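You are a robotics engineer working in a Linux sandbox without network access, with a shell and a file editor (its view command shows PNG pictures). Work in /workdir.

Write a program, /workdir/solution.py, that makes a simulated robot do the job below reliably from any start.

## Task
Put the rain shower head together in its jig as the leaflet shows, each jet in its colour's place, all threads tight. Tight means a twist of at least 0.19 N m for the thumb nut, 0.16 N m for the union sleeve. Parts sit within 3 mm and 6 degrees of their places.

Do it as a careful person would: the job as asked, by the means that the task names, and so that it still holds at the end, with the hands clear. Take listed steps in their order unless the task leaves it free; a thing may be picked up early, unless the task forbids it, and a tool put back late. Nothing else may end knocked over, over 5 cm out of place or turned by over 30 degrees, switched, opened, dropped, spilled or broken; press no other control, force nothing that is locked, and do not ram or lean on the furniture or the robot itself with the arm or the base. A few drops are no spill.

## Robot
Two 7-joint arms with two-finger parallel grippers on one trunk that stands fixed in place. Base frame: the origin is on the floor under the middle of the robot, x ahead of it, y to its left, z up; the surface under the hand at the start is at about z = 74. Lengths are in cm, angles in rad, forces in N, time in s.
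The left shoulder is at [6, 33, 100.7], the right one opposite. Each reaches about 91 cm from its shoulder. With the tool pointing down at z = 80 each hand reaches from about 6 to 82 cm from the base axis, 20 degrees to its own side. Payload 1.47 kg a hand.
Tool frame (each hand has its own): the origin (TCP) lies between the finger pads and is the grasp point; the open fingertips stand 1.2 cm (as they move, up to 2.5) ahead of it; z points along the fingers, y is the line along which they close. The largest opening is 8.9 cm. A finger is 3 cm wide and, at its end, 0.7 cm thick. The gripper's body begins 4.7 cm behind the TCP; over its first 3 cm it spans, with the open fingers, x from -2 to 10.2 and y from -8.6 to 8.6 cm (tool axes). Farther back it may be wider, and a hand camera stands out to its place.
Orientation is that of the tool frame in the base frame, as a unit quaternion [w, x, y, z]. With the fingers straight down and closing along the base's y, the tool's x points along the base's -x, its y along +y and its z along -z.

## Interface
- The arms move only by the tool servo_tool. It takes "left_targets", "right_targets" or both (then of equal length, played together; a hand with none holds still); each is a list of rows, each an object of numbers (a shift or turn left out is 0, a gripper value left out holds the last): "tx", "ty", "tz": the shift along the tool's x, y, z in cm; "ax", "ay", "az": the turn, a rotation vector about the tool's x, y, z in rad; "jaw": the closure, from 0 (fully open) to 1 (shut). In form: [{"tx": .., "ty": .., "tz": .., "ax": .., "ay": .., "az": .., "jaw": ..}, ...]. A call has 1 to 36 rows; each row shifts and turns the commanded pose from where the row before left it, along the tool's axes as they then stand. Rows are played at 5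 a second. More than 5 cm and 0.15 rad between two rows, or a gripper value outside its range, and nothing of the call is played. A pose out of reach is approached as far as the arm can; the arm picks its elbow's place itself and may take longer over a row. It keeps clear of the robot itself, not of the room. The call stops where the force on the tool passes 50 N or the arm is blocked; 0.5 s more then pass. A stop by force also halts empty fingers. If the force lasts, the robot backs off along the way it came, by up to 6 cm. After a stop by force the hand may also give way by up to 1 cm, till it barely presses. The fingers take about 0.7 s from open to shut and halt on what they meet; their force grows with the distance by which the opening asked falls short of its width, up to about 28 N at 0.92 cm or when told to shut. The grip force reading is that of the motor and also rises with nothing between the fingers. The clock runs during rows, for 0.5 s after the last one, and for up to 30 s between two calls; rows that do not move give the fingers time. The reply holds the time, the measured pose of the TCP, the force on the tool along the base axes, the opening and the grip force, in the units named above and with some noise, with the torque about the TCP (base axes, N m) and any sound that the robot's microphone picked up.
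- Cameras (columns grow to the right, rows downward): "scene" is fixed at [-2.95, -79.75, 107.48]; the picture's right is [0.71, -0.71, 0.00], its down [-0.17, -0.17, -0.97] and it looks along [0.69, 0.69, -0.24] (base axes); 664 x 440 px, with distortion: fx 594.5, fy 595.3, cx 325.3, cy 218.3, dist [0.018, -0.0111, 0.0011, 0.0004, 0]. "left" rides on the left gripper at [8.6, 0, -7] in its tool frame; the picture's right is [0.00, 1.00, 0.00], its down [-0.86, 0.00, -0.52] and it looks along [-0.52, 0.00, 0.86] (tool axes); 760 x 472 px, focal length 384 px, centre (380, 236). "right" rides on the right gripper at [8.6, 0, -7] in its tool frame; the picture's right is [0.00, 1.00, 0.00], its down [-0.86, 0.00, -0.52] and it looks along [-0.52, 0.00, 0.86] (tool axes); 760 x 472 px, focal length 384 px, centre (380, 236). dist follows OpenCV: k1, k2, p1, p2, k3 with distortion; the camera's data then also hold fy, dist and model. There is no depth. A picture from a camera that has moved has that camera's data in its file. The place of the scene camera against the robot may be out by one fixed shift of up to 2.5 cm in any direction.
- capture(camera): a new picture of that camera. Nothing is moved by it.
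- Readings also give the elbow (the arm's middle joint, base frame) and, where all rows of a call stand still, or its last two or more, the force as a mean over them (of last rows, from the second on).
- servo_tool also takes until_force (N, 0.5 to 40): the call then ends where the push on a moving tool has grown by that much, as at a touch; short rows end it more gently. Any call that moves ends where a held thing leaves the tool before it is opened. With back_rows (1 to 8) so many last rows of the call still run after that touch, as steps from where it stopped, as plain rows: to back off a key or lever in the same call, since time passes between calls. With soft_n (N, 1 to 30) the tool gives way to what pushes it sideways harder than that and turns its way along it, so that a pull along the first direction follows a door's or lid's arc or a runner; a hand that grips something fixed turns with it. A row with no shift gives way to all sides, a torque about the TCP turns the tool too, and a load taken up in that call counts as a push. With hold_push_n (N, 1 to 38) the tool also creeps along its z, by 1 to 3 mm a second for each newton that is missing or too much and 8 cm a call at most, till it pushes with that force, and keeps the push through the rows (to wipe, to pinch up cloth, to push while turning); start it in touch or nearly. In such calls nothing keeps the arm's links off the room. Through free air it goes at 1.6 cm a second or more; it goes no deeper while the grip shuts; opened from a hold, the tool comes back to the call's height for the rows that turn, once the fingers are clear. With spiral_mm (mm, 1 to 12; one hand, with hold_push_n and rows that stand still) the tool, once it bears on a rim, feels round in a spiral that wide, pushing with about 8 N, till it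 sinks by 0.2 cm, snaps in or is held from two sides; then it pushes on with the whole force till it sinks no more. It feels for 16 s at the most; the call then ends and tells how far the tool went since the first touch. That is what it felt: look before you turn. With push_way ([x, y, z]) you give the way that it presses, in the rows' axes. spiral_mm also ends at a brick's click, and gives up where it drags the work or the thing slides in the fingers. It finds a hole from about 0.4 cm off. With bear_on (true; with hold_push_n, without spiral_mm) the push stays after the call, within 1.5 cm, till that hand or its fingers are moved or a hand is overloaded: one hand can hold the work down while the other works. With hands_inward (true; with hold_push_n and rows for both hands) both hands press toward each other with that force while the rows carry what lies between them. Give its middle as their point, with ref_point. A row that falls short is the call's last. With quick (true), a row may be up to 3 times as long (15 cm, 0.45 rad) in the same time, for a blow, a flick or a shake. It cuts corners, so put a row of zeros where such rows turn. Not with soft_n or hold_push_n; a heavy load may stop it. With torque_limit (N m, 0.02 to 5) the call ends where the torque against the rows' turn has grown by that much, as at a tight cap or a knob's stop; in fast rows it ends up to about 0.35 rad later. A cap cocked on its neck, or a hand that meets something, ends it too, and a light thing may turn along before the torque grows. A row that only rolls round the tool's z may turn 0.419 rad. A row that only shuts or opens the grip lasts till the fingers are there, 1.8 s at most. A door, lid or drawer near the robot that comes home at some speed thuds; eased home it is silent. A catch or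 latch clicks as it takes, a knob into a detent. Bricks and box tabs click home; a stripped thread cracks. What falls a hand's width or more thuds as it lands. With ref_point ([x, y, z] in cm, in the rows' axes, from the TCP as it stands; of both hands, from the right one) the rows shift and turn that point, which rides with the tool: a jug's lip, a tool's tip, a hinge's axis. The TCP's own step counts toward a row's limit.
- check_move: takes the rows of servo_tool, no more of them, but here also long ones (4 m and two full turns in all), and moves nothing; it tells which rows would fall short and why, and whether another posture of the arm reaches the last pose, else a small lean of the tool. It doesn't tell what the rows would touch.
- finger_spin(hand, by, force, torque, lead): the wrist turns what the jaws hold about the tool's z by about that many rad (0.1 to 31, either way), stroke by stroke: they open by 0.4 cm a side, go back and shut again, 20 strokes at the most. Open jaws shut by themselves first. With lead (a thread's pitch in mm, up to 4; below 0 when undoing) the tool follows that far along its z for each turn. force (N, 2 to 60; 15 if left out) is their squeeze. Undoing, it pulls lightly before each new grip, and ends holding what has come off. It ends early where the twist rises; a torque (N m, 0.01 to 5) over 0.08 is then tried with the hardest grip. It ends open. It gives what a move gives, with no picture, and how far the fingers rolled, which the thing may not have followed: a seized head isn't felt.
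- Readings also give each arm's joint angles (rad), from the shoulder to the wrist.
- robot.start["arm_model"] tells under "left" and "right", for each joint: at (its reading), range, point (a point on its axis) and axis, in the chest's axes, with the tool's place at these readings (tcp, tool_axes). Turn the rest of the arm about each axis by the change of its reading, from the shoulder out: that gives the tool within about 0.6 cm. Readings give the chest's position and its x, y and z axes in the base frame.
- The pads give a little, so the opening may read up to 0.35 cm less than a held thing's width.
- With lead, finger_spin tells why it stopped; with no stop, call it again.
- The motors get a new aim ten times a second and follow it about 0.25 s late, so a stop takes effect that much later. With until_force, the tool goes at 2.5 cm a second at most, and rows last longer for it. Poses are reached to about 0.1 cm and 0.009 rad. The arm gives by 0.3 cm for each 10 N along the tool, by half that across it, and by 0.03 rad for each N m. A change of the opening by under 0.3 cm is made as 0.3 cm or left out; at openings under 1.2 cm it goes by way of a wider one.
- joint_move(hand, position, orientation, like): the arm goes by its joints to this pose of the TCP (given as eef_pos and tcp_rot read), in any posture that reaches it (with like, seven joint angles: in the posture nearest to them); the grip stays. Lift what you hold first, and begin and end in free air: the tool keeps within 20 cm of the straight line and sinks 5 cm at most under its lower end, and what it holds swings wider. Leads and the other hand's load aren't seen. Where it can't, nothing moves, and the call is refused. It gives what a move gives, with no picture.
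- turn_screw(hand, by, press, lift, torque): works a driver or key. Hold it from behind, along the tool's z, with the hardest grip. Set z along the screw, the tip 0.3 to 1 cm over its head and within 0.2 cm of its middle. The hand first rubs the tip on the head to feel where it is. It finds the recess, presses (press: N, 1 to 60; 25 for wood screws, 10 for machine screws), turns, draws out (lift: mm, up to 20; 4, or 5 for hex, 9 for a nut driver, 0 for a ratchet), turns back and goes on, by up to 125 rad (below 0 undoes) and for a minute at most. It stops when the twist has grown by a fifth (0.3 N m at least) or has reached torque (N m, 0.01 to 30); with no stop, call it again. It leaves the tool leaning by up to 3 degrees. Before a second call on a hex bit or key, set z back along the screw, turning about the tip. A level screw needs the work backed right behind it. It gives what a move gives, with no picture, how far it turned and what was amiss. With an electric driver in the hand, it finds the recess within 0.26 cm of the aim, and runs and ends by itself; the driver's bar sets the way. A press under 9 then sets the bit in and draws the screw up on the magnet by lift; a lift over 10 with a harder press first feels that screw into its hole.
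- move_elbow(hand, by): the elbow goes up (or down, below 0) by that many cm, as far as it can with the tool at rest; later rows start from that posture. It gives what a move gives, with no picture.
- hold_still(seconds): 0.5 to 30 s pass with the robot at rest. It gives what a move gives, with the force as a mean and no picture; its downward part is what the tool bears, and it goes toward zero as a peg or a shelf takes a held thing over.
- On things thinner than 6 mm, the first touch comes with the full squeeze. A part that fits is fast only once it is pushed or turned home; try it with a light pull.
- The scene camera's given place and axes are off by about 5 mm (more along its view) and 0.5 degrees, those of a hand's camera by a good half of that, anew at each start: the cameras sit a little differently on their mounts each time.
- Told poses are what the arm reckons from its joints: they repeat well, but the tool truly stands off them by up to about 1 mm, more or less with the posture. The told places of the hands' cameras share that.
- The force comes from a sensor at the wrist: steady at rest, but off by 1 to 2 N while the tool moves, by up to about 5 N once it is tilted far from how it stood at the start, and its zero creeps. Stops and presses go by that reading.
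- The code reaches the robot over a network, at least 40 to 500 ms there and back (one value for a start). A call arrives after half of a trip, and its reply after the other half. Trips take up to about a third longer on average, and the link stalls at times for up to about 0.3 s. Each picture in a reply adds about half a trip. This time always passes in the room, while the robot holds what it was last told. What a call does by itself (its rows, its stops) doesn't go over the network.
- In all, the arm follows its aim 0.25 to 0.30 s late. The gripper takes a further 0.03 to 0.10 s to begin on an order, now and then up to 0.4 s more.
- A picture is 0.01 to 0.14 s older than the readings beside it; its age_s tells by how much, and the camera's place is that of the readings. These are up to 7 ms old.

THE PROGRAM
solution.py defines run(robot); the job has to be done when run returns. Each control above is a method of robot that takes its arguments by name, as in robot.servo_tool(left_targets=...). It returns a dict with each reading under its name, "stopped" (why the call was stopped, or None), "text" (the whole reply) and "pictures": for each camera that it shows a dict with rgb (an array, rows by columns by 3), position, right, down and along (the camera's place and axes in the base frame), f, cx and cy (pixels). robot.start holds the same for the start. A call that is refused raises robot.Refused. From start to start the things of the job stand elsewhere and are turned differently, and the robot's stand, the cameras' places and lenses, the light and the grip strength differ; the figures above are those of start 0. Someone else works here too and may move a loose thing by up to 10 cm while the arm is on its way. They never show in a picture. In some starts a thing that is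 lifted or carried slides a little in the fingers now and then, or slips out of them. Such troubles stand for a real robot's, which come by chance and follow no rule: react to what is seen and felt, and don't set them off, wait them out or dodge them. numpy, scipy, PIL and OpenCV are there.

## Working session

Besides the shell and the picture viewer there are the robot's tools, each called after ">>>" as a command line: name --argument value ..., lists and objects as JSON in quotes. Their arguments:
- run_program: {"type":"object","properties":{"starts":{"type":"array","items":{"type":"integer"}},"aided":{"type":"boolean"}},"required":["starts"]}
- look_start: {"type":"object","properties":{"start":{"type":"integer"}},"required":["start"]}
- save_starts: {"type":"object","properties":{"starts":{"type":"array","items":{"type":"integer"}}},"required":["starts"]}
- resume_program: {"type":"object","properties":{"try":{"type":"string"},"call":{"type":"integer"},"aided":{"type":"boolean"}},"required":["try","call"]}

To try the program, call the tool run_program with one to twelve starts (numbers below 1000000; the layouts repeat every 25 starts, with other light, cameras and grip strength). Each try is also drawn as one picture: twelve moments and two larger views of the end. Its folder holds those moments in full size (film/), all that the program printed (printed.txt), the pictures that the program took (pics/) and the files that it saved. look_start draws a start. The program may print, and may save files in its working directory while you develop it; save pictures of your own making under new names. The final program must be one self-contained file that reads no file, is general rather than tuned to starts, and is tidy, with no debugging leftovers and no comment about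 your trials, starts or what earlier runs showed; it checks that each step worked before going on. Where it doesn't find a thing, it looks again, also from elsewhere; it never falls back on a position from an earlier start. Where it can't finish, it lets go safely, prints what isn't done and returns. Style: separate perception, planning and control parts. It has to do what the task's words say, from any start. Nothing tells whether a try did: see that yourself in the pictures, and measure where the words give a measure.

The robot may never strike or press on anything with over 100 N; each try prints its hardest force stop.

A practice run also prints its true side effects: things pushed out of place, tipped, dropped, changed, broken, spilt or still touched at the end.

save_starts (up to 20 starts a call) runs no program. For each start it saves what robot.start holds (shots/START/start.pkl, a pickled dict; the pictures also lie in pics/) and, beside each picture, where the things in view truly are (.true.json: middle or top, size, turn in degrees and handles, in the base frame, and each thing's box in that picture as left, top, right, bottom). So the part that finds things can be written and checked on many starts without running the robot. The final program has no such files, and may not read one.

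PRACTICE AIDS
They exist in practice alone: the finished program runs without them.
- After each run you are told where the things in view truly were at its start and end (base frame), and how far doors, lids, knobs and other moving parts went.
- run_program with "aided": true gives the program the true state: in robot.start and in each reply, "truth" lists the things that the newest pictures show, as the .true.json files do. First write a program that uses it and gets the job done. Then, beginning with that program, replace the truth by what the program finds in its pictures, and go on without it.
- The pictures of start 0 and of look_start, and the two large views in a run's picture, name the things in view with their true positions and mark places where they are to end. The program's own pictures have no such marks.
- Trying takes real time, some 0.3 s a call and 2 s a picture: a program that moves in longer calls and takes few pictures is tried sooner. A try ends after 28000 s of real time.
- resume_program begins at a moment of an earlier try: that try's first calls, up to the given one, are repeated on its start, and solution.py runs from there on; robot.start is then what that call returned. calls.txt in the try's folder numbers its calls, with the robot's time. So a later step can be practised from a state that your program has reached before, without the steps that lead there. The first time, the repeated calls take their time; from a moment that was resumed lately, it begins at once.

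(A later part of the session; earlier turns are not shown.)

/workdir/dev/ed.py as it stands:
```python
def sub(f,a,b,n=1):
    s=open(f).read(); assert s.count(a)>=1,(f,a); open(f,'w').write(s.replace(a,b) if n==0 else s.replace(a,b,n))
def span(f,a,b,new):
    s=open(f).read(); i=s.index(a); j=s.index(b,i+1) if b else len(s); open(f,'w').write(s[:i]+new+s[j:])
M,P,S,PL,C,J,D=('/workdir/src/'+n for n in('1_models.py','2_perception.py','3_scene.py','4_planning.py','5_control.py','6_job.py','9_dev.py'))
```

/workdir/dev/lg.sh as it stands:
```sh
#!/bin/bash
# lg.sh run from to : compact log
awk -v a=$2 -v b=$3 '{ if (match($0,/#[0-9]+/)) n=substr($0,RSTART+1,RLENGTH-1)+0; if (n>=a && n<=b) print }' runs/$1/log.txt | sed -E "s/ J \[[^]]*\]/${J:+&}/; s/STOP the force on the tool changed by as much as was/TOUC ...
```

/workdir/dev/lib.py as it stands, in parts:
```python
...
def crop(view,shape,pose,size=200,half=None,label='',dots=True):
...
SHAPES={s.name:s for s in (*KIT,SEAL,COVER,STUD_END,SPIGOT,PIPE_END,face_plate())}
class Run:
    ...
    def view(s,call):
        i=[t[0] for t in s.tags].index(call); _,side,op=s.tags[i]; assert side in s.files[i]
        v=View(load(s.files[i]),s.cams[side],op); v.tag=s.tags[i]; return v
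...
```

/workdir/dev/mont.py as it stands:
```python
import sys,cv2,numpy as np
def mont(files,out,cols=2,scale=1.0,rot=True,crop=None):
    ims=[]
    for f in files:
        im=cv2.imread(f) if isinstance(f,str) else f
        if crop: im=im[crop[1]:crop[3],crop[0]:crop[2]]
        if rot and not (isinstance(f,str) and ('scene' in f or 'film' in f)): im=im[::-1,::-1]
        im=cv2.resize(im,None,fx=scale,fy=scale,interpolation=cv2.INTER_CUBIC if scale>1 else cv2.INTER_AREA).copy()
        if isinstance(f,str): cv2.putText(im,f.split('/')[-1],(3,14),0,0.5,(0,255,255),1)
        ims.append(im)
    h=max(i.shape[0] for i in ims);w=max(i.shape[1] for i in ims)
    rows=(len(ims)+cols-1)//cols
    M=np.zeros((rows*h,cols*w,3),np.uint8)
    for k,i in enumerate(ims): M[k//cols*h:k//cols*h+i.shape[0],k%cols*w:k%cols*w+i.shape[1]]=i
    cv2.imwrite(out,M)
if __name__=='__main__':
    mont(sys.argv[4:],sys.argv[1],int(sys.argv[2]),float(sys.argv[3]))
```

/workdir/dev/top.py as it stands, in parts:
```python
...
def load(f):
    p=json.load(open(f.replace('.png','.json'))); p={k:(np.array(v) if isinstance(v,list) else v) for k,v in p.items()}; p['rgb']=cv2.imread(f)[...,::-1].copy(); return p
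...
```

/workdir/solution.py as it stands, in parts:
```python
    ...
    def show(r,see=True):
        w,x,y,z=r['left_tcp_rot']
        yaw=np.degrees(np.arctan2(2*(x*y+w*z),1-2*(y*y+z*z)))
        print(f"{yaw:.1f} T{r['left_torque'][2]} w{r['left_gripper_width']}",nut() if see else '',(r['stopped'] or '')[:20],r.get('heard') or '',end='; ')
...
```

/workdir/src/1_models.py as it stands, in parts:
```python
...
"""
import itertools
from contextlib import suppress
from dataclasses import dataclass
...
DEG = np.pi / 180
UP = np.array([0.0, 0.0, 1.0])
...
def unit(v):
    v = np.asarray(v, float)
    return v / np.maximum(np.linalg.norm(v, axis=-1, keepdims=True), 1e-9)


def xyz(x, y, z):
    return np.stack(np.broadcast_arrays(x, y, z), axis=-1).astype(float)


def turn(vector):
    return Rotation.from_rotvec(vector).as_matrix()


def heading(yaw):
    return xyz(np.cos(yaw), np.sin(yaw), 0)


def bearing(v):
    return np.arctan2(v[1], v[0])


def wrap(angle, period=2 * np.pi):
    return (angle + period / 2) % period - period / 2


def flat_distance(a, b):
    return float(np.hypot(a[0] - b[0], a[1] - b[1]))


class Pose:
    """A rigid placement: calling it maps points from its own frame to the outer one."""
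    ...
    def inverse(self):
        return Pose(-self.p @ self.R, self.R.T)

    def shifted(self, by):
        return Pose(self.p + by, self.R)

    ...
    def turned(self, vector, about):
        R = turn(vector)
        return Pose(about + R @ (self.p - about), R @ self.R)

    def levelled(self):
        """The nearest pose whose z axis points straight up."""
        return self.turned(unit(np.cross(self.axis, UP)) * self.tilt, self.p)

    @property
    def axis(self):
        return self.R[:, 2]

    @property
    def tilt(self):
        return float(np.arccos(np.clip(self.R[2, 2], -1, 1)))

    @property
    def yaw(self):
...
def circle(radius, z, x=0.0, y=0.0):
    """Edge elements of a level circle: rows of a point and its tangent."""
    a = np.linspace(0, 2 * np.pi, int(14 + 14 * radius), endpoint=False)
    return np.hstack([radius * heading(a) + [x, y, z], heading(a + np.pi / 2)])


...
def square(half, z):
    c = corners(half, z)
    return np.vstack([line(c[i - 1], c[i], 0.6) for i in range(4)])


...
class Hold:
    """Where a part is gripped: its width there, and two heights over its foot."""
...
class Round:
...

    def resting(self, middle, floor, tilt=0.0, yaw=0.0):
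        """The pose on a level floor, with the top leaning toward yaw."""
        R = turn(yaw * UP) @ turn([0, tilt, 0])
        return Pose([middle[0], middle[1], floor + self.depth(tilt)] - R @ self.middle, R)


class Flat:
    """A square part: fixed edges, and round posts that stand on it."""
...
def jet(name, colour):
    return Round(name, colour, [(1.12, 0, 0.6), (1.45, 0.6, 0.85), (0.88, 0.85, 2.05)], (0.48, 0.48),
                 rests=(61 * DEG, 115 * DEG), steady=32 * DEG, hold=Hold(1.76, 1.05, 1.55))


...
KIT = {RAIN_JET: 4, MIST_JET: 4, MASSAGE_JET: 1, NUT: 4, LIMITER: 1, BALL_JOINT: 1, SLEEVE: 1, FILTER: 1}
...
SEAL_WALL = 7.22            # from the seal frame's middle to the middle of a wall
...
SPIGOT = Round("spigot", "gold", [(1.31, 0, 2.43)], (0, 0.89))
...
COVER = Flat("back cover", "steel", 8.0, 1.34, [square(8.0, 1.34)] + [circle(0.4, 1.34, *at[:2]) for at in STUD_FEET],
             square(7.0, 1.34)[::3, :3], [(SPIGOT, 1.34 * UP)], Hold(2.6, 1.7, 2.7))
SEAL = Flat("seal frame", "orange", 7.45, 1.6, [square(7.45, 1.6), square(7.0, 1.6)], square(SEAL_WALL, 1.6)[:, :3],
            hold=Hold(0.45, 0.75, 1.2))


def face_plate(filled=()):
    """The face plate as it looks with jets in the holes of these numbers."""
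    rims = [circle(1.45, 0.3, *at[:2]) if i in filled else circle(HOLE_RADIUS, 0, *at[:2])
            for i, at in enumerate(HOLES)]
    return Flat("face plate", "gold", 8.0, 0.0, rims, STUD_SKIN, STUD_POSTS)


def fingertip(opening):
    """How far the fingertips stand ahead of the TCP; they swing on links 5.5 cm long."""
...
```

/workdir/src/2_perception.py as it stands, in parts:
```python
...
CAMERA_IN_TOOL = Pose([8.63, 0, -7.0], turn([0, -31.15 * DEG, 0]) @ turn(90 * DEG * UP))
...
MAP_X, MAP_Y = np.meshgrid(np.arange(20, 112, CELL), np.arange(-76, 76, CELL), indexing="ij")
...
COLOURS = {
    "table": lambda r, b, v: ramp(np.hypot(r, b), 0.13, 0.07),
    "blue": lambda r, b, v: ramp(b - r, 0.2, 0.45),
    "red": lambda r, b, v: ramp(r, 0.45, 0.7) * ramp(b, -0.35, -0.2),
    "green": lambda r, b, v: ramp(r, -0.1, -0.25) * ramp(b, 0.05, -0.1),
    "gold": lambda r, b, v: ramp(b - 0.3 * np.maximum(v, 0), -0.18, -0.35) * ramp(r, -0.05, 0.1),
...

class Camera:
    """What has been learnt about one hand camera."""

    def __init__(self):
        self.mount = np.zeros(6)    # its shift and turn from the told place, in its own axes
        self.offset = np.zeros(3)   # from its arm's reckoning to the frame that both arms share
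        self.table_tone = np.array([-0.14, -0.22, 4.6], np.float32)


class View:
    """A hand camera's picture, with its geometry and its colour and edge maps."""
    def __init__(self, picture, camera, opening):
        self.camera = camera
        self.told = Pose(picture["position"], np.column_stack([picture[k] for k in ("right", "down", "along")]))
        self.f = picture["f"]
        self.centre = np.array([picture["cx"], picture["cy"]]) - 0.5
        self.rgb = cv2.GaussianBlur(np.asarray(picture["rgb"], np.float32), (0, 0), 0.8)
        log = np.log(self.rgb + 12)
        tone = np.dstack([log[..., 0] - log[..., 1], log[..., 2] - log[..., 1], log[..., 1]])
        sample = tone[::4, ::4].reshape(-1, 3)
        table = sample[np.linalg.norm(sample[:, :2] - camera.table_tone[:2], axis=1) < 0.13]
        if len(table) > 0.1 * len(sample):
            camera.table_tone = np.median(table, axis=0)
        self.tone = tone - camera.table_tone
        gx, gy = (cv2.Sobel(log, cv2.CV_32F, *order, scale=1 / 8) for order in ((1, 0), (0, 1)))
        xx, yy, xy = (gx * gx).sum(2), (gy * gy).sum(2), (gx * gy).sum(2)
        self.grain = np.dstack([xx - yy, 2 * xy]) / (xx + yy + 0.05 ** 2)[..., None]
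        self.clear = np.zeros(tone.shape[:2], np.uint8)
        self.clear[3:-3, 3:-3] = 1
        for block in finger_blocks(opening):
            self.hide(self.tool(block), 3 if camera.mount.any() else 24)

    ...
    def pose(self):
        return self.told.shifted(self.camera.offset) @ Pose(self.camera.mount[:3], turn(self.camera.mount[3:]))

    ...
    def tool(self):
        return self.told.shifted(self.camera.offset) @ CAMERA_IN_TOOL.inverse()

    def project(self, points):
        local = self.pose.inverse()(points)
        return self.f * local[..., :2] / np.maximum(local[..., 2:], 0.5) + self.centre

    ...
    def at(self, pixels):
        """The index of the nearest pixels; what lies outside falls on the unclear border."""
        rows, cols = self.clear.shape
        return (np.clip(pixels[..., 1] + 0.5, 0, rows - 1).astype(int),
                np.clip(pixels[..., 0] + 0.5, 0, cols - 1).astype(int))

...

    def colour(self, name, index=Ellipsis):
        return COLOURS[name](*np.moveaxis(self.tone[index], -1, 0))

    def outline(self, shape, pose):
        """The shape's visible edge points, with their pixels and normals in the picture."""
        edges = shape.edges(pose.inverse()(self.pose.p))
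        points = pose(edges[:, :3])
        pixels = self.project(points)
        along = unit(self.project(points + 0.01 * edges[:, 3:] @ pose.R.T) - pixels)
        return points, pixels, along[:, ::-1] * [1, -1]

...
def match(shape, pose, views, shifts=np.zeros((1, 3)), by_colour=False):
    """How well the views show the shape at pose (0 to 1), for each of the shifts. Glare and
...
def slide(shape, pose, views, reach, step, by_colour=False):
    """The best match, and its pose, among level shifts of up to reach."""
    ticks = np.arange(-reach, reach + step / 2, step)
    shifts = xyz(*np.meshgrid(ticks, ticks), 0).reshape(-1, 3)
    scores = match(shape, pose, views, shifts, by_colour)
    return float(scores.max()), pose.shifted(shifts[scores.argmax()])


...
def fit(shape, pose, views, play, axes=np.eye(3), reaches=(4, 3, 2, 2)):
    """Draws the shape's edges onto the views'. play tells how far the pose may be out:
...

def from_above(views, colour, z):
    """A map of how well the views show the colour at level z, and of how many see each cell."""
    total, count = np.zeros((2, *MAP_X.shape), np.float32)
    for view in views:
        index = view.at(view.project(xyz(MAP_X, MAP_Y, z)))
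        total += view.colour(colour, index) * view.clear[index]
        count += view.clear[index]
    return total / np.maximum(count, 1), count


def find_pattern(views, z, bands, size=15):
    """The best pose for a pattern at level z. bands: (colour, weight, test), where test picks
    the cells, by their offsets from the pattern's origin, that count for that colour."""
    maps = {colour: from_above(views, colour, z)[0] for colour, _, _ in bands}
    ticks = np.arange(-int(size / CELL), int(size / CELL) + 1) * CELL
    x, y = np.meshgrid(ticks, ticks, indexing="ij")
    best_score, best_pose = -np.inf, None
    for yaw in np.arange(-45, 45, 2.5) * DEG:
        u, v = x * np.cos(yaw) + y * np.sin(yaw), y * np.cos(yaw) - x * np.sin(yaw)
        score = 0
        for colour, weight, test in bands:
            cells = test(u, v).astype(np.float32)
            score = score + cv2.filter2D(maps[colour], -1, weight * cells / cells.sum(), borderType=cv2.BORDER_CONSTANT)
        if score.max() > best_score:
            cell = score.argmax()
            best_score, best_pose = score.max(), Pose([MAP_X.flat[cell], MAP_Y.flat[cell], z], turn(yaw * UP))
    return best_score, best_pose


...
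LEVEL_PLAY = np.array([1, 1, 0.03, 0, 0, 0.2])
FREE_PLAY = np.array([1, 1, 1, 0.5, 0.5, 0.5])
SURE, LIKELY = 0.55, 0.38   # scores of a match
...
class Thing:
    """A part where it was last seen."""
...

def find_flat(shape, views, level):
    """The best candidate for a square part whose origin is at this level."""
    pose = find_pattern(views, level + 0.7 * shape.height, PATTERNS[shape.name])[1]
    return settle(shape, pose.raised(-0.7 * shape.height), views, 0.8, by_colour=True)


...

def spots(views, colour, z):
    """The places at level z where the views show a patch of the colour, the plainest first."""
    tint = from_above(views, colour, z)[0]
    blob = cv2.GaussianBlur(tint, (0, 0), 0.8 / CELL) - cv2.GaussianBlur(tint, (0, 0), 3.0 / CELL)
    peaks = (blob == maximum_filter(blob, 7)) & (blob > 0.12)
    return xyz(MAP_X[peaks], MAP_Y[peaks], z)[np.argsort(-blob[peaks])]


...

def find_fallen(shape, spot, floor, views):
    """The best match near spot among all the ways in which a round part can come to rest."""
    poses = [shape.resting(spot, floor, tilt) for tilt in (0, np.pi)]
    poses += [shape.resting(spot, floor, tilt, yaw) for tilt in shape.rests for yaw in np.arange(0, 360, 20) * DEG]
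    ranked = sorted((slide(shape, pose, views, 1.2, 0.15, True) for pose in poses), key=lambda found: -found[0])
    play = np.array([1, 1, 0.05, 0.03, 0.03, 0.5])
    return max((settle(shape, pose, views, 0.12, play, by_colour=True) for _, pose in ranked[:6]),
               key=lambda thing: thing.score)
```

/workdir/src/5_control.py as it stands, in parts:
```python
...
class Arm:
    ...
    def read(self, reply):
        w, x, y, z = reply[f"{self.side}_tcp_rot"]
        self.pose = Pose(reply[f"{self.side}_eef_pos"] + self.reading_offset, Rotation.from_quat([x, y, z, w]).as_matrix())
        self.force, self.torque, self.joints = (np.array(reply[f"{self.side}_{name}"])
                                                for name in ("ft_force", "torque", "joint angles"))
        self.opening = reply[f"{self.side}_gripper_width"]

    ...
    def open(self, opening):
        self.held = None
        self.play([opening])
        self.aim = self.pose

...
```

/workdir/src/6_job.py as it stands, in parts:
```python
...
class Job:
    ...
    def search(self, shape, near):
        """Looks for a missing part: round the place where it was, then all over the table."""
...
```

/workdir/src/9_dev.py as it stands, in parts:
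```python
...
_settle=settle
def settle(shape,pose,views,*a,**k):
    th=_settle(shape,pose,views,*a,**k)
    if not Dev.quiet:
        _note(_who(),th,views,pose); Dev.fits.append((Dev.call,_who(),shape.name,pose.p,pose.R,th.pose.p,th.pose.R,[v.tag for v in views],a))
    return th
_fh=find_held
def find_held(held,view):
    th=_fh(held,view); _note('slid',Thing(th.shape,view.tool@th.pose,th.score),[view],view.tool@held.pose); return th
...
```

View /tmp/c.png

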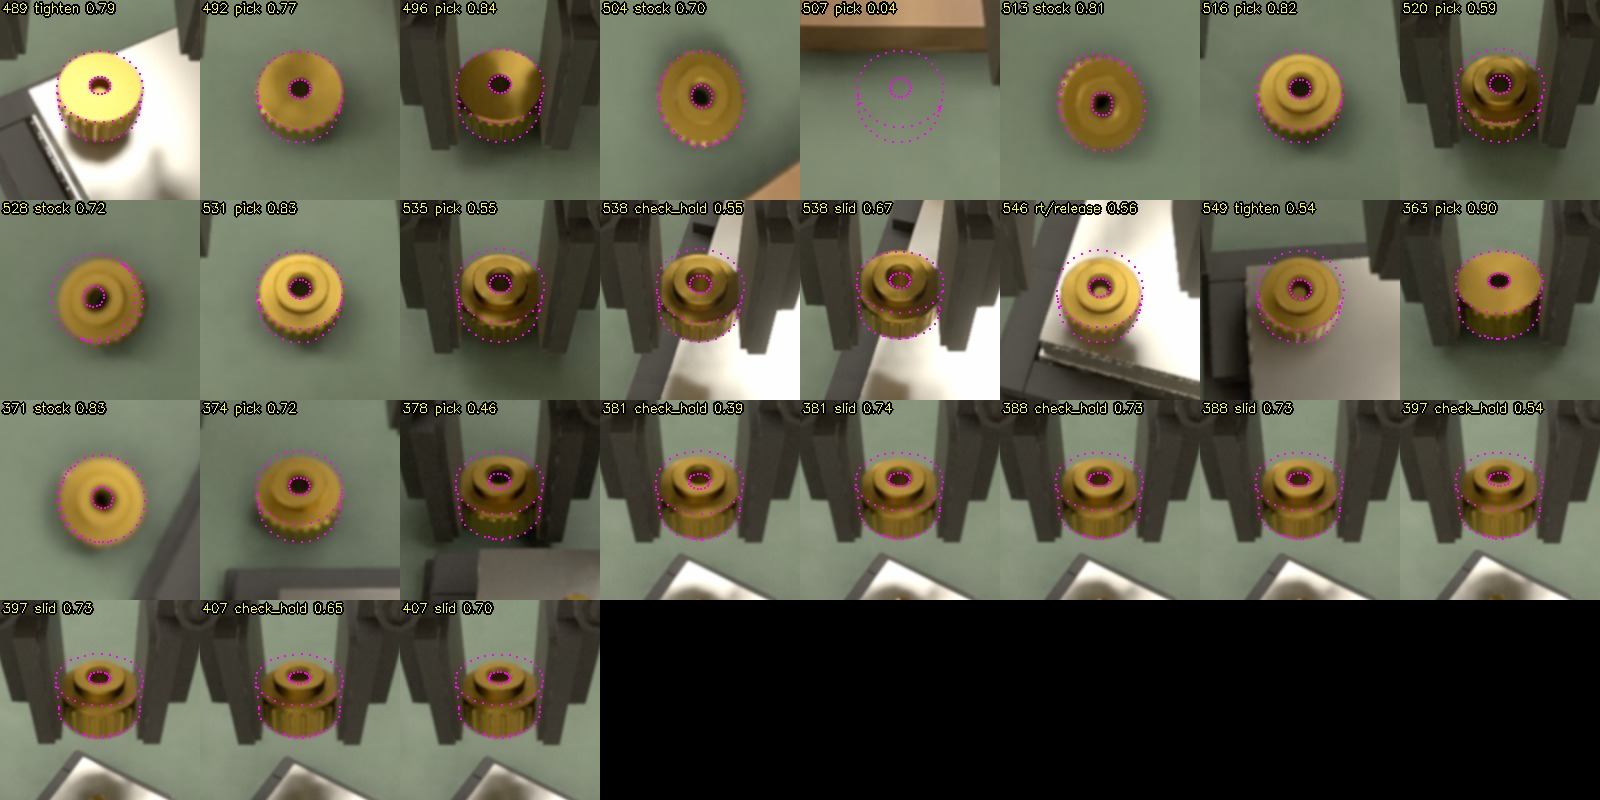

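```bash
cd /workdir && cat > /tmp/a2.py <<'E'
exec(open('/workdir/dev/lib.py').read())
from collections import defaultdict
S=defaultdict(list)
for d in sorted(glob.glob('/workdir/runs/017*')+glob.glob('/workdir/runs/015*')):
    r=Run(os.path.basename(d))
    for call,who,name,p0,R0,p,R,tags,a in r.D['fits']:
        if 'release' in who:
            v=r.view(call); s=SHAPES[name]; goal=Pose(p0,R0)
            lv=settle(s,goal,[v],0.4)
            fr=fit(s,lv.pose,[v],[1,1,0.3,0.2,0.2,0.1],reaches=(6,4,3,2,2)); sc=match(s,fr,[v])[0]
            T=[t for t in r.truth[call] if t['name']==name and np.linalg.norm(t['centre']-lv.middle)<1.5]
            tt=(T[0]['tilt'],T[0]['centre'][2]) if T else (-1,0)
            row=[lv.score,flat_distance(lv.pose.p,goal.p),sc,fr.tilt/DEG,fr(s.middle)[2]-goal(s.middle)[2]]
            if s not in KIT or tt[0]>2 or lv.score<0.62: print(d[-12:],call,name[:6],np.array(row),tt)
            else: S[name].append(row)
for k,v in S.items(): print(k,len(v),np.min(v,0),np.max(v,0))
E
python3 /tmp/a2.py | sort -k3,3 -s; W=150 dev/lg.sh 017_start103 248 262 | grep -v travel
```

```text
thumb nut 26 [ 0.76  0.02  0.79  0.92 -0.21] [0.92 0.24 0.91 6.26 0.18]
mist jet 39 [ 0.64  0.01  0.68  0.32 -0.09] [0.88 0.11 0.88 2.73 0.05]
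union sleeve 4 [ 0.67  0.07  0.64  1.13 -0.19] [0.76 0.2  0.81 3.29 0.01]
rain jet 41 [ 0.79  0.02  0.79  0.12 -0.2 ] [0.92 0.12 0.91 1.09 0.05]
flow limiter 5 [ 0.84  0.05  0.82  0.54 -0.13] [0.9  0.2  0.93 5.33 0.14]
ball joint 5 [0.82 0.03 0.82 0.28 0.14] [0.88 0.09 0.89 1.67 0.21]
inlet filter 5 [ 0.84  0.01  0.85  0.39 -0.18] [ 0.9   0.19  0.9   1.19 -0.02]
massage jet 9 [ 0.82  0.03  0.83  0.38 -0.1 ] [0.87 0.13 0.89 0.94 0.02]
015_start100 311 back c [0.82 0.19 0.83 0.22 0.01] (0, 77.5)
015_start102 288 back c [0.85 0.14 0.84 0.21 0.  ] (0, 77.5)
s/017_start0 282 back c [0.84 0.04 0.85 0.09 0.01] (0, 77.5)
017_start101 276 back c [ 0.83  0.17  0.84  0.26 -0.04] (0, 77.5)
017_start103 260 back c [0.61 0.08 0.89 2.18 0.24] (2, 77.7)
017_start104 262 back c [ 0.78  0.03  0.79  0.44 -0.01] (0, 77.5)
017_start105 265 back c [ 0.87  0.22  0.87  0.4  -0.02] (0, 77.5)
017_start107 275 back c [0.86 0.3  0.87 0.1  0.09] (0, 77.6)
017_start101 132 massag [0.46 0.07 0.57 8.06 0.12] (23, 75.8)
017_start107 147 massag [0.46 0.18 0.59 5.1  0.19] (22, 75.8)
017_start103 76 mist j [ 0.61  0.01  0.59  0.74 -0.03] (0, 75.5)
017_start103 188 mist j [ 0.44  0.5   0.72 11.46  0.19] (13, 75.8)
017_start106 77 mist j [0.44 0.14 0.55 5.08 0.25] (23, 75.8)
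017_start103 215 rain j [0.52 0.19 0.55 2.21 0.16] (20, 75.8)
015_start100 272 seal f [0.93 0.2  0.94 0.13 0.01] (0, 75.8)
015_start102 260 seal f [0.94 0.11 0.93 0.15 0.04] (0, 75.8)
s/017_start0 231 seal f [0.76 0.35 0.94 1.65 0.29] (2, 76.1)
017_start101 245 seal f [0.77 0.14 0.91 2.93 0.03] (2, 76.1)
017_start103 237 seal f [0.93 0.09 0.93 0.06 0.07] (0, 75.8)
017_start104 240 seal f [0.94 0.15 0.93 0.15 0.01] (0, 75.8)
017_start105 234 seal f [ 0.91  0.1   0.93  0.44 -0.  ] (0, 75.8)
017_start106 229 seal f [0.75 0.21 0.96 2.01 0.25] (2, 76.1)
017_start107 244 seal f [0.85 0.13 0.97 1.92 0.26] (2, 76.1)
017_start101 546 thumb  [ 0.56  0.32  0.64  3.98 -0.11] (-1, 0)
017_start103 446 thumb  [ 0.19  0.37  0.16  4.5  -0.09] (-1, 0)
017_start107 639 union  [ 0.59  0.17  0.64  1.43 -0.02] (-1, 0)
 SEE #248 pick inhand[-0.17 -0.07 2.22] back cover [63.61 25.46 73.95] tilt 0.0 yaw -6.3 score 0.87 d [-0.03 -0.00 -0.01] TRUE-est [-0.10 0.14 1.28] t
 #250 393.2 insert l n1 [61.94 1.91 84.68] [-15 0] F [-0.5 0.2 -2.8] Tz -0.01 w 2.6 28.2 
 SEE #251 insert/check_hold inhand[-0.19 -0.15 2.20] back cover [61.91 1.90 80.53] score 0.80 d [0.01 -0.00 -0.00] TRUE-est [-0.11 0.21 1.30] tilt 0 y
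 SEE #251 slid back cover [61.91 1.89 80.53] score 0.80 d [0.01 -0.00 -0.00] TRUE-est [-0.11 0.21 1.30] tilt 0 yaw 90.0
 #252 394.9 insert l n4 [62.14 1.78 82.84] [-15 0] F [-0.4 0.4 -3.] Tz -0.01 w 2.6 28.0 
 #253 395.7 insert l n1 [62.10 1.78 82.52] [-15 0] F [-0.3 0.1 -2.8] Tz -0.01 w 2.6 28.1 
 #254 400.5 insert l n25 {uf=3} [62.10 1.82 80.15] [-15 0] F [-0.5 0. -2.9] Tz -0.01 w 2.6 27.8 TOUCH 
 #255 402.1 insert l n5 {push=4, soft_n=1} [62.16 1.86 79.95] [-14 0] F [-0.9 0.2 0.9] Tz -0.01 w 2.6 27.7 
 #256 403.8 insert l n5 {push=8, soft_n=1.5} [62.18 1.82 79.86] [-15 0] F [-0.9 1.3 4.3] Tz -0.04 w 2.6 28.0 
 #257 406.1 insert/release l n1 [62.17 1.84 79.86] [-15 0] F [-0.4 0.2 0.3] Tz -0.02 w 3.48 0.1 
 #258 408.4 insert/release l n8 [62.09 1.82 88.49] [-15 0] F [-0.4 0.1 0.1] Tz -0.01 w 3.48 0.0 
 #259 409.2 insert/release l n1 [62.08 1.80 88.46] [-15 0] F [-0.4 0.2 0.1] Tz -0.02 w 3.48 0.1 
 SEE #260 insert/release back cover [62.13 1.83 75.56] score 0.61 d [0.04 0.07 0.01] TRUE-est [-0.13 0.17 1.47] tilt 2 yaw 90.0
back cover: fitted
 #262 412.4 pick l n1 [48.76 -6.60 81.70] [-45 0] F [-0.3 0.2 -0.1] Tz -0.01 w 4.08 0.1 
```

```bash
cd /workdir && cp -r src src_v2 && cat > /tmp/e1.py <<'E'
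exec(open('/workdir/dev/ed.py').read())
# ---------- models
sub(M,"import itertools\n","import copy\nimport itertools\n")
sub(M,"(0.88, 0.85, 2.05)","(0.88, 0.85, 2.0)")
sub(M,'''    def resting(self, middle, floor, tilt=0.0, yaw=0.0):
        """The pose on a level floor, with the top leaning toward yaw."""
        R = turn(yaw * UP) @ turn([0, tilt, 0])
''','''    def resting(self, middle, floor, tilt=0.0, yaw=0.0):
        """The pose on a level floor, with the top leaning toward yaw."""
        R = leaning(tilt, yaw)
''')
sub(M,'''def bearing(v):''','''def leaning(tilt, yaw):
    """The turn that tips what is upright by tilt toward yaw."""
    return turn(tilt * heading(yaw + np.pi / 2))


def bearing(v):''')
span(M,"    def levelled(self):","    @property\n    def axis","")
sub(M,'''            hold=Hold(0.45, 0.75, 1.2))
''','''            hold=Hold(0.45, 0.75, 1.2))


def gripped_seal():
    """The half of the seal frame that keeps its shape while the wall toward x is gripped."""
    rims = np.vstack([square(7.45, 1.6), square(7.0, 1.6)])
    rims = rims[rims[:, 0] > -2]
    shape = Flat(SEAL.name, SEAL.colour, SEAL.half, SEAL.height, [rims], rims[:, :3])
    shape.middle = xyz(SEAL_WALL, 0, SEAL.hold.pinch)
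    return shape
''')
# ---------- perception
sub(P,'''class Camera:''','''def edge_grain(rgb, faint):
    """For each pixel the direction of its edge, with the angle doubled, and the shorter the fainter the edge."""
    gx, gy = (cv2.Sobel(np.log(rgb + 12), cv2.CV_32F, *order, scale=1 / 8) for order in ((1, 0), (0, 1)))
    xx, yy, xy = (gx * gx).sum(2), (gy * gy).sum(2), (gx * gy).sum(2)
    return np.dstack([xx - yy, 2 * xy]) / (xx + yy + faint ** 2)[..., None]


class Camera:''')
span(P,"        gx, gy = (cv2.Sobel(log,","        self.clear = np.zeros","        self.grain = edge_grain(self.rgb, 0.05)\n")
sub(P,'''    def project(self, points):''','''    def blurred(self):
        """A copy with wider edges, for a coarse search."""
        twin = copy.copy(self)
        twin.grain = edge_grain(cv2.GaussianBlur(self.rgb, (0, 0), 2.2), 0.02)
        return twin

    def project(self, points):''')
span(P,"    def colour(self, name","    def outline",'''    def colour(self, name, index):
        return COLOURS[name](*np.moveaxis(self.tone[index], -1, 0))

    def oddness(self, things, index):
        """How rich the picture is in edges that the things don't account for."""
        edges = np.linalg.norm(self.grain, axis=-1)
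        for thing in things:
            for column, line_number in self.outline(thing.shape, thing.pose)[1]:
                cv2.circle(edges, (int(column), int(line_number)), 6, 0, -1)
        return 3 * cv2.GaussianBlur(edges, (0, 0), 3)[index]

''')
span(P,"def from_above","def find_pattern",'''def from_above(views, feature, z, measure=View.colour):
    """A map of how well the views show the feature, by default a colour, at level z, and of how many see each cell."""
    total, count = np.zeros((2, *MAP_X.shape), np.float32)
    for view in views:
        index = view.at(view.project(xyz(MAP_X, MAP_Y, z)))
        total += measure(view, feature, index) * view.clear[index]
        count += view.clear[index]
    return total / np.maximum(count, 1), count


''')
span(P,"def find_held","def find_flat",'''def loosened(shape, pose, views, by_colour=False):
    """The shape as the views show it near pose, at any height and tilt."""
    pose = fit(shape, pose, views, FREE_PLAY, reaches=(7, 5, 3, 2, 2))
    return Thing(shape, pose, float(match(shape, pose, views, by_colour=by_colour)[0]))


def find_held(held, view):
    """The held part as the view shows it, in the tool frame. It can only have slid along the pads and
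    turned about the line along which they close; a slide along the line of sight doesn't show."""
    shape, pose, pads = held.shape, view.tool @ held.pose, view.tool([0, 0, 2.0])
    closing, sight = view.tool.R[:, 1], unit(pads - view.tool(CAMERA_IN_TOOL.p))
    axes, play = np.column_stack([np.cross(closing, sight), closing, sight]), [0.05, 0.05, 0.01, 0.01, 0.02, 0.01]
    slides, angles = np.arange(-0.9, 0.95, 0.06), np.arange(-32, 33, 4) * DEG
    if shape is COVER:
        angles = angles / 3
    if shape is SEAL:
        wall = bearing(held.pose.inverse().p)
        shape, pose = gripped_seal(), pose @ Pose(0 * UP, turn((wall - wrap(wall, 90 * DEG)) * UP))
        axes, play, slides, angles = pose.R, [0.03, 0.01, 0.01, 0.02, 0.08, 0.003], np.zeros(1), angles / 3
    guesses = []
    for angle in angles:
        turned = pose.turned(angle * closing, pads)
        scores = match(shape, turned, [view], np.outer(slides, axes[:, 0])) * (1 - 0.4 * abs(slides) - abs(angle))
        guesses.append((scores.max(), turned.shifted(slides[scores.argmax()] * axes[:, 0])))
    pose = fit(shape, max(guesses, key=lambda guess: guess[0])[1], [view], play, axes, (6, 4, 3, 2))
    return Thing(held.shape, view.tool.inverse() @ pose, float(match(shape, pose, [view])[0]))


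''')
sub(P,"FREE_PLAY = np.array([1, 1, 1, 0.5, 0.5, 0.5])","FREE_PLAY = np.array([1, 1, 0.4, 0.25, 0.25, 0.25])")
sub(P,'''def spots(views, colour, z):
    """The places at level z where the views show a patch of the colour, the plainest first."""
    tint = from_above(views, colour, z)[0]''','''def spots(views, feature, z, measure=View.colour):
    """The places at level z where the views show a patch of the feature, the plainest first."""
    tint = from_above(views, feature, z, measure)[0]''')
span(P,"def find_fallen",None,'''def find_fallen(shape, spot, floor, views):
    """The best match near spot among all the ways in which a round part can rest on a level floor."""
    coarse = [view.blurred() for view in views]
    poses = [slide(shape, shape.resting(spot, floor, tilt), coarse, 1.2, 0.15, True)[1] for tilt in (0, np.pi)]
    for tilt in shape.rests:
        found = [slide(shape, shape.resting(spot, floor, tilt, yaw), coarse, 1.4, 0.2, True)
                 for yaw in np.arange(0, 360, 15) * DEG]
        poses += [pose for _, pose in sorted(found, key=lambda pair: -pair[0])[:5]]
    return best(settle(shape, pose, views, 0.12, [1, 1, 0.05, 0.03, 0.03, 0.5], by_colour=True) for pose in poses)


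def find_askew(shape, middle, views, attitudes, reach=1.0):
    """The best match for a shape that is propped on other things: near middle, or up to 3 cm higher."""
    coarse, ticks = [view.blurred() for view in views], np.linspace(-reach, reach, 9)
    shifts = xyz(*np.meshgrid(ticks, ticks, np.arange(-0.9, 3.1, 0.35))).reshape(-1, 3)
    found = []
    for R in attitudes:
        pose = Pose(middle - R @ shape.middle, R)
        scores = match(shape, pose, coarse, shifts, True)
        found.append(Thing(shape, pose.shifted(shifts[scores.argmax()]), scores.max()))
    found.sort(key=lambda thing: -thing.score)
    return best(loosened(shape, fit(shape, thing.pose, views, FREE_PLAY, reaches=[7 * reach]), views, True)
                for thing in found[:12])


def tilts_up_to(limit, step):
    """Attitudes, about step degrees apart, that lean by up to limit degrees."""
    return [leaning(tilt, yaw) for tilt in np.arange(0, limit + 1, step) * DEG
            for yaw in np.linspace(0, 2 * np.pi, int(360 / step * np.sin(tilt)) + 1, endpoint=False)]


def find_propped(thing, views):
    """The best match near the thing in any attitude that it can take on top of others."""
    shape = thing.shape
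    if shape in KIT:
        return find_askew(shape, thing.middle, views, tilts_up_to(180, 20))
    if shape is SEAL:
        attitudes = [R @ turn((thing.pose.yaw + swing * DEG) * UP) for R in tilts_up_to(20, 5) for swing in (-4, 0, 4)]
        return find_askew(shape, thing.middle, views, attitudes, 2.0)
    spigot = find_askew(SPIGOT, thing.pose(shape.height * UP + SPIGOT.middle), views, tilts_up_to(24, 8), 1.6).pose
    poses = [spigot @ Pose(-shape.height * UP, turn(yaw * DEG * UP)) for yaw in range(0, 90, 6)]
    return best(loosened(shape, fit(shape, pose, views, FREE_PLAY, reaches=(18, 12)), views, True) for pose in poses)
''')
sub(P,'''def settle(shape''','''def best(things):
    return max(things, key=lambda thing: thing.score)


def settle(shape''')
E
python3 /tmp/e1.py && cat > /tmp/a3.py <<'E'
exec(open('/workdir/dev/lib.py').read())
from collections import defaultdict
S=defaultdict(list); runs={}
def slid(a,b):
    return np.linalg.norm(a.middle-b.middle),np.arccos(min(1,a.pose.axis@b.pose.axis))/DEG
for d,c0,c1,name,p,R,dd,tl in pickle.load(open('/tmp/held.pkl','rb')):
    r=runs.setdefault(d,None) or Run(d); runs={d:r}
    s=SHAPES[name]; v0=r.view(c0)
    th=settle(s,v0.tool@Pose(p,R),[v0],0.05,[0.15, 0.1, 0.02, 0.01, 0.02, 0.05],turn(v0.tool.yaw*UP))
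    held=Thing(s,v0.tool.inverse()@th.pose); v=r.view(c1); f=find_held(held,v)
    row=[*slid(held,f),f.score]
    fake=Thing(s,held.pose.turned([0,8*DEG if s in KIT else 4*DEG,0],np.array([0,0,2.])));  row+=slid(held,find_held(fake,v))
    fake=Thing(s,held.pose.shifted([0.4,0,0]));  row+=slid(fake,find_held(fake,v))
    if row[0]>0.13 or row[1]>3 or s is SEAL or f.score<0.55: print(d[-12:],c0,name,np.array(row),dd,tl)
    else: S[name].append(row)
for k,v in S.items(): print(k,len(v),np.min(v,0),np.median(v,0),np.max(v,0))
E
python3 /tmp/a3.py
```

```text
015_start100 46 rain jet [0.02 0.   0.54 0.06 4.09 0.3  0.  ] [-0.01  0.    0.1 ] [2, 2]
015_start100 64 mist jet [0.06 3.92 0.47 0.06 3.93 0.28 3.78] [ 0.05 -0.05  0.05] [0, 0]
015_start100 183 rain jet [0.  0.  0.5 0.  0.  0.3 0. ] [-0.02 -0.03  0.01] [0, 0]
015_start100 256 seal frame [0.15 3.18 0.69 0.08 2.98 0.1  5.6 ] [0.02 0.11 0.02] [0, 1]
015_start100 845 inlet filter [0.05 3.93 0.79 0.05 3.92 0.34 4.08] [ 0.04  0.02 -0.04] [1, 1]
015_start102 46 rain jet [0.02 0.81 0.55 0.12 7.8  0.39 3.97] [ 0.   -0.08 -0.03] [1, 1]
015_start102 90 rain jet [0.   0.   0.53 0.   0.   0.3  0.  ] [ 0.06  0.03 -0.01] [0, 0]
015_start102 108 mist jet [0.01 2.01 0.54 0.03 4.42 0.3  1.97] [-0.04 -0.    0.07] [2, 1]
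015_start102 130 massage jet [0.01 0.69 0.49 0.04 3.63 0.3  0.7 ] [ 0.02  0.08 -0.04] [1, 2]
015_start102 156 mist jet [0.01 0.   0.48 0.04 3.18 0.31 0.  ] [ 0.08  0.04 -0.08] [1, 1]
015_start102 177 rain jet [0.01 1.37 0.49 0.05 4.11 0.28 1.39] [ 0.05 -0.04 -0.06] [1, 1]
015_start102 196 mist jet [0.04 0.74 0.4  0.04 0.76 0.3  0.75] [0.01 0.   0.07] [2, 2]
015_start102 246 seal frame [0.19 1.78 0.73 0.1  1.25 0.24 2.11] [ 0.01 -0.06  0.07] [0, 0]
015_start103 67 mist jet [0.   0.   0.51 0.05 3.36 0.31 0.  ] [-0.02 -0.08  0.03] [0, 0]
015_start103 103 mist jet [0.01 0.   0.45 0.05 3.29 0.25 7.72] [-0.03 -0.02 -0.  ] [0, 0]
015_start103 149 mist jet [0.   2.35 0.52 0.05 4.42 0.31 2.35] [-0.07  0.05 -0.03] [0, 1]
017_start0 47 rain jet [0.01 0.68 0.51 0.14 7.7  0.3  0.66] [ 0.06  0.01 -0.05] [1, 1]
017_start0 65 mist jet [0.01 0.   0.47 0.03 3.45 0.3  0.  ] [-0.06  0.08 -0.03] [1, 1]
017_start0 83 rain jet [0.   0.   0.52 0.   0.   0.29 0.  ] [-0.04 -0.01  0.  ] [0, 0]
017_start0 101 mist jet [0.02 0.   0.44 0.02 0.   0.3  0.  ] [-0.1   0.04  0.  ] [1, 2]
017_start0 137 mist jet [0.   1.18 0.43 0.05 3.71 0.24 3.98] [ 0.07 -0.    0.01] [2, 2]
017_start0 156 rain jet [0.01 0.   0.52 0.01 0.   0.31 0.  ] [-0.01 -0.03 -0.1 ] [1, 1]
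017_start0 176 mist jet [0.01 2.07 0.54 0.05 4.33 0.31 2.06] [ 0.03  0.01 -0.07] [1, 1]
017_start0 197 rain jet [0.04 4.13 0.62 0.04 4.12 0.34 1.37] [ 0.03 -0.01  0.01] [2, 2]
017_start0 219 seal frame [0.19 2.05 0.65 0.3  4.12 0.47 3.71] [0.07 0.06 0.05] [0, 1]
017_start0 260 back cover [0.52 4.7  0.27 0.39 0.49 0.72 2.7 ] [-0.07 -0.06 -0.03] [4, 3]
017_start0 548 ball joint [0.   0.73 0.47 0.   0.74 0.27 0.75] [-0.03  0.03  0.01] [1, 1]
017_start101 65 mist jet [0.01 0.   0.38 0.04 3.3  0.31 0.  ] [ 0.08 -0.02 -0.01] [1, 1]
017_start101 102 mist jet [0.06 4.19 0.56 0.06 4.19 0.29 1.21] [ 0.09  0.04 -0.01] [2, 2]
017_start101 121 massage jet [0.01 1.97 0.48 0.12 7.88 0.31 1.97] [-0.02  0.02 -0.  ] [1, 1]
017_start101 158 rain jet [0.01 1.36 0.55 0.01 1.36 0.23 4.25] [-0.14  0.11  0.03] [3, 2]
017_start101 176 mist jet [0.   0.   0.53 0.04 3.5  0.3  0.  ] [ 0.03  0.05 -0.08] [0, 0]
017_start101 233 seal frame [0.2  1.72 0.58 0.6  4.82 0.05 2.62] [-0.12 -0.04  0.77] [0, 4]
017_start103 65 mist jet [0.01 0.   0.48 0.05 3.62 0.32 0.  ] [-0.14  0.05 -0.05] [1, 1]
017_start103 83 rain jet [0.01 0.   0.52 0.05 3.5  0.33 0.  ] [-0.06 -0.05  0.01] [0, 0]
017_start103 138 mist jet [0.01 0.   0.52 0.01 0.   0.3  0.  ] [-0.    0.03 -0.02] [1, 1]
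017_start103 177 mist jet [0.01 0.24 0.48 0.01 0.28 0.36 3.82] [-0.   -0.03 -0.02] [1, 1]
017_start103 225 seal frame [0.09 1.25 0.67 0.04 1.01 0.31 2.22] [-0.08  0.05  0.01] [0, 0]
017_start103 378 thumb nut [0.05 4.25 0.69 0.03 8.07 0.33 4.45] [-0.04  0.11  0.08] [180, 179]
017_start104 64 mist jet [0.01 0.   0.48 0.04 3.17 0.24 3.68] [0.01 0.07 0.01] [1, 1]
017_start104 105 mist jet [0.01 0.   0.52 0.04 3.18 0.27 3.2 ] [ 0.03 -0.01 -0.08] [1, 1]
017_start104 142 mist jet [0.   0.   0.5  0.   0.   0.31 0.  ] [ 0.01  0.01 -0.03] [1, 1]
017_start104 161 rain jet [0.05 4.34 0.67 0.05 4.33 0.27 4.2 ] [ 0.01 -0.03 -0.05] [1, 1]
017_start104 180 mist jet [0.01 1.08 0.53 0.05 3.89 0.31 1.08] [ 0.03  0.01 -0.01] [0, 1]
017_start104 228 seal frame [0.15 3.82 0.73 0.1  3.72 0.17 0.58] [ 0.05 -0.09  0.09] [0, 1]
017_start105 48 rain jet [0.02 0.   0.43 0.02 0.   0.26 0.  ] [-0.04  0.07 -0.05] [2, 2]
017_start105 66 mist jet [0.05 3.51 0.51 0.05 3.5  0.26 3.39] [-0.09 -0.04 -0.01] [0, 1]
017_start105 84 rain jet [0.01 1.66 0.54 0.04 4.01 0.29 1.66] [-0.03  0.07 -0.08] [0, 0]
017_start105 120 massage jet [0.01 0.   0.5  0.01 0.   0.29 0.  ] [-0.02 -0.03  0.05] [2, 2]
017_start105 139 mist jet [0.   0.   0.46 0.05 3.63 0.3  0.  ] [-0.06 -0.02 -0.02] [1, 1]
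017_start105 157 rain jet [0.01 0.   0.53 0.01 0.   0.31 0.  ] [ 0.01  0.31 -0.01] [0, 1]
017_start105 200 rain jet [0.   1.46 0.53 0.05 3.98 0.23 4.35] [ 0.08  0.08 -0.02] [0, 1]
017_start105 222 seal frame [0.07 0.   0.65 0.02 0.   0.31 3.76] [-0.05  0.01 -0.02] [0, 1]
017_start105 273 thumb nut [0.02 3.68 0.57 0.03 7.85 0.28 3.84] [-0.11  0.02 -0.  ] [1, 1]
017_start105 528 ball joint [0.02 0.   0.53 0.02 0.   0.31 0.  ] [-0.04 -0.12  0.04] [0, 0]
017_start106 48 rain jet [0.14 1.37 0.51 0.14 1.38 0.43 1.38] [-0.46 -0.02  0.2 ] [2, 6]
017_start106 66 mist jet [0.24 4.   0.35 0.24 4.   0.57 0.97] [-0.17  0.11 -0.1 ] [3, 3]
017_start106 102 mist jet [0.01 0.   0.46 0.01 0.   0.3  0.  ] [ 0.01  0.06 -0.04] [0, 0]
017_start106 138 mist jet [0.02 0.   0.51 0.05 3.73 0.31 0.  ] [0.1  0.12 0.03] [0, 0]
017_start106 175 mist jet [0.   2.17 0.53 0.   2.16 0.29 2.18] [-0.04  0.    0.03] [1, 1]
017_start106 216 seal frame [ 0.04  0.    0.69  0.01  0.    0.18 10.13] [ 0.1  -0.13  0.21] [0, 1]
017_start107 118 mist jet [0.   0.   0.52 0.05 2.88 0.3  0.  ] [-0.15 -0.02 -0.06] [0, 0]
017_start107 209 rain jet [0.   0.   0.54 0.05 3.61 0.3  0.  ] [-0.08  0.05  0.02] [1, 1]
017_start107 231 seal frame [0.02 0.86 0.68 0.11 0.   0.4  2.94] [-0.06  0.02  0.03] [0, 1]
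017_start108 67 mist jet [0.05 3.57 0.46 0.05 3.57 0.32 0.  ] [ 0.03 -0.06 -0.02] [1, 1]
017_start108 113 mist jet [0.01 0.   0.51 0.04 3.51 0.3  0.  ] [-0.02 -0.06  0.  ] [1, 2]
017_start108 149 mist jet [0.01 0.   0.46 0.01 0.   0.31 0.  ] [-0.07  0.07 -0.05] [1, 1]
017_start108 167 rain jet [0.   0.   0.52 0.06 3.95 0.25 3.75] [0.02 0.02 0.07] [2, 2]
rain jet 23 [0.   0.   0.55 0.   0.   0.2  0.  ] [0.01 0.75 0.6  0.04 3.34 0.3  1.17] [0.12 2.15 0.78 0.09 4.45 0.42 7.87]
mist jet 11 [0.   0.   0.55 0.   0.   0.23 0.  ] [0.01 1.29 0.57 0.01 1.54 0.3  1.3 ] [0.01 1.88 0.69 0.05 3.92 0.35 4.33]
massage jet 8 [0.   0.   0.55 0.   0.   0.27 0.  ] [0.   0.65 0.59 0.03 3.57 0.3  0.65] [0.03 2.24 0.69 0.04 4.29 0.32 4.25]
back cover 11 [0.   0.   0.79 0.   0.   0.24 0.  ] [0.01 0.   0.83 0.01 0.   0.38 2.88] [0.01 2.11 0.85 0.01 2.11 0.43 3.85]
thumb nut 27 [0.   0.   0.55 0.   0.   0.23 0.  ] [0.01 0.   0.88 0.01 1.81 0.29 0.  ] [ 0.05  2.13  0.96  0.1  11.79  0.37  4.17]
flow limiter 5 [0.   0.   0.6  0.   0.   0.26 0.  ] [0.01 1.26 0.71 0.01 1.26 0.29 1.26] [0.06 1.51 0.93 0.06 3.74 0.37 1.52]
ball joint 3 [0.   0.   0.7  0.   0.   0.27 0.  ] [0.01 0.   0.85 0.01 0.   0.3  0.  ] [0.02 0.92 0.86 0.02 0.93 0.3  0.92]
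union sleeve 5 [0.   0.   0.7  0.   0.   0.29 0.  ] [0.01 0.   0.72 0.01 0.   0.29 0.32] [0.01 1.96 0.9  0.01 1.97 0.32 1.95]
inlet filter 4 [0.   0.   0.68 0.   0.   0.32 3.22] [0.01 0.85 0.76 0.01 0.81 0.34 4.03] [0.01 1.58 0.76 0.01 1.56 0.34 4.27]
```

```bash
cd /workdir && cat > /tmp/a4.py <<'E'
exec(open('/workdir/dev/lib.py').read())
ims=[]
for d,c0,c1,name,p,R,dd,tl in pickle.load(open('/tmp/held.pkl','rb')):
    if (d[-3:],c0) in (('106',48),('106',66),('105',48),('105',120),('104',228),('101',233)) and d.startswith('017'):
        r=Run(d); s=SHAPES[name]
        for c in (c0,c1):
            v=r.view(c); ims.append(crop(v,s,v.tool@Pose(p,R),260,2.2 if s in KIT else 11,f'{d[-3:]} {c} {v.tag[2]}'))
mont(ims,'/tmp/c.png',6,1.0,False)
E
python3 /tmp/a4.py
```

```text
(no output)
```

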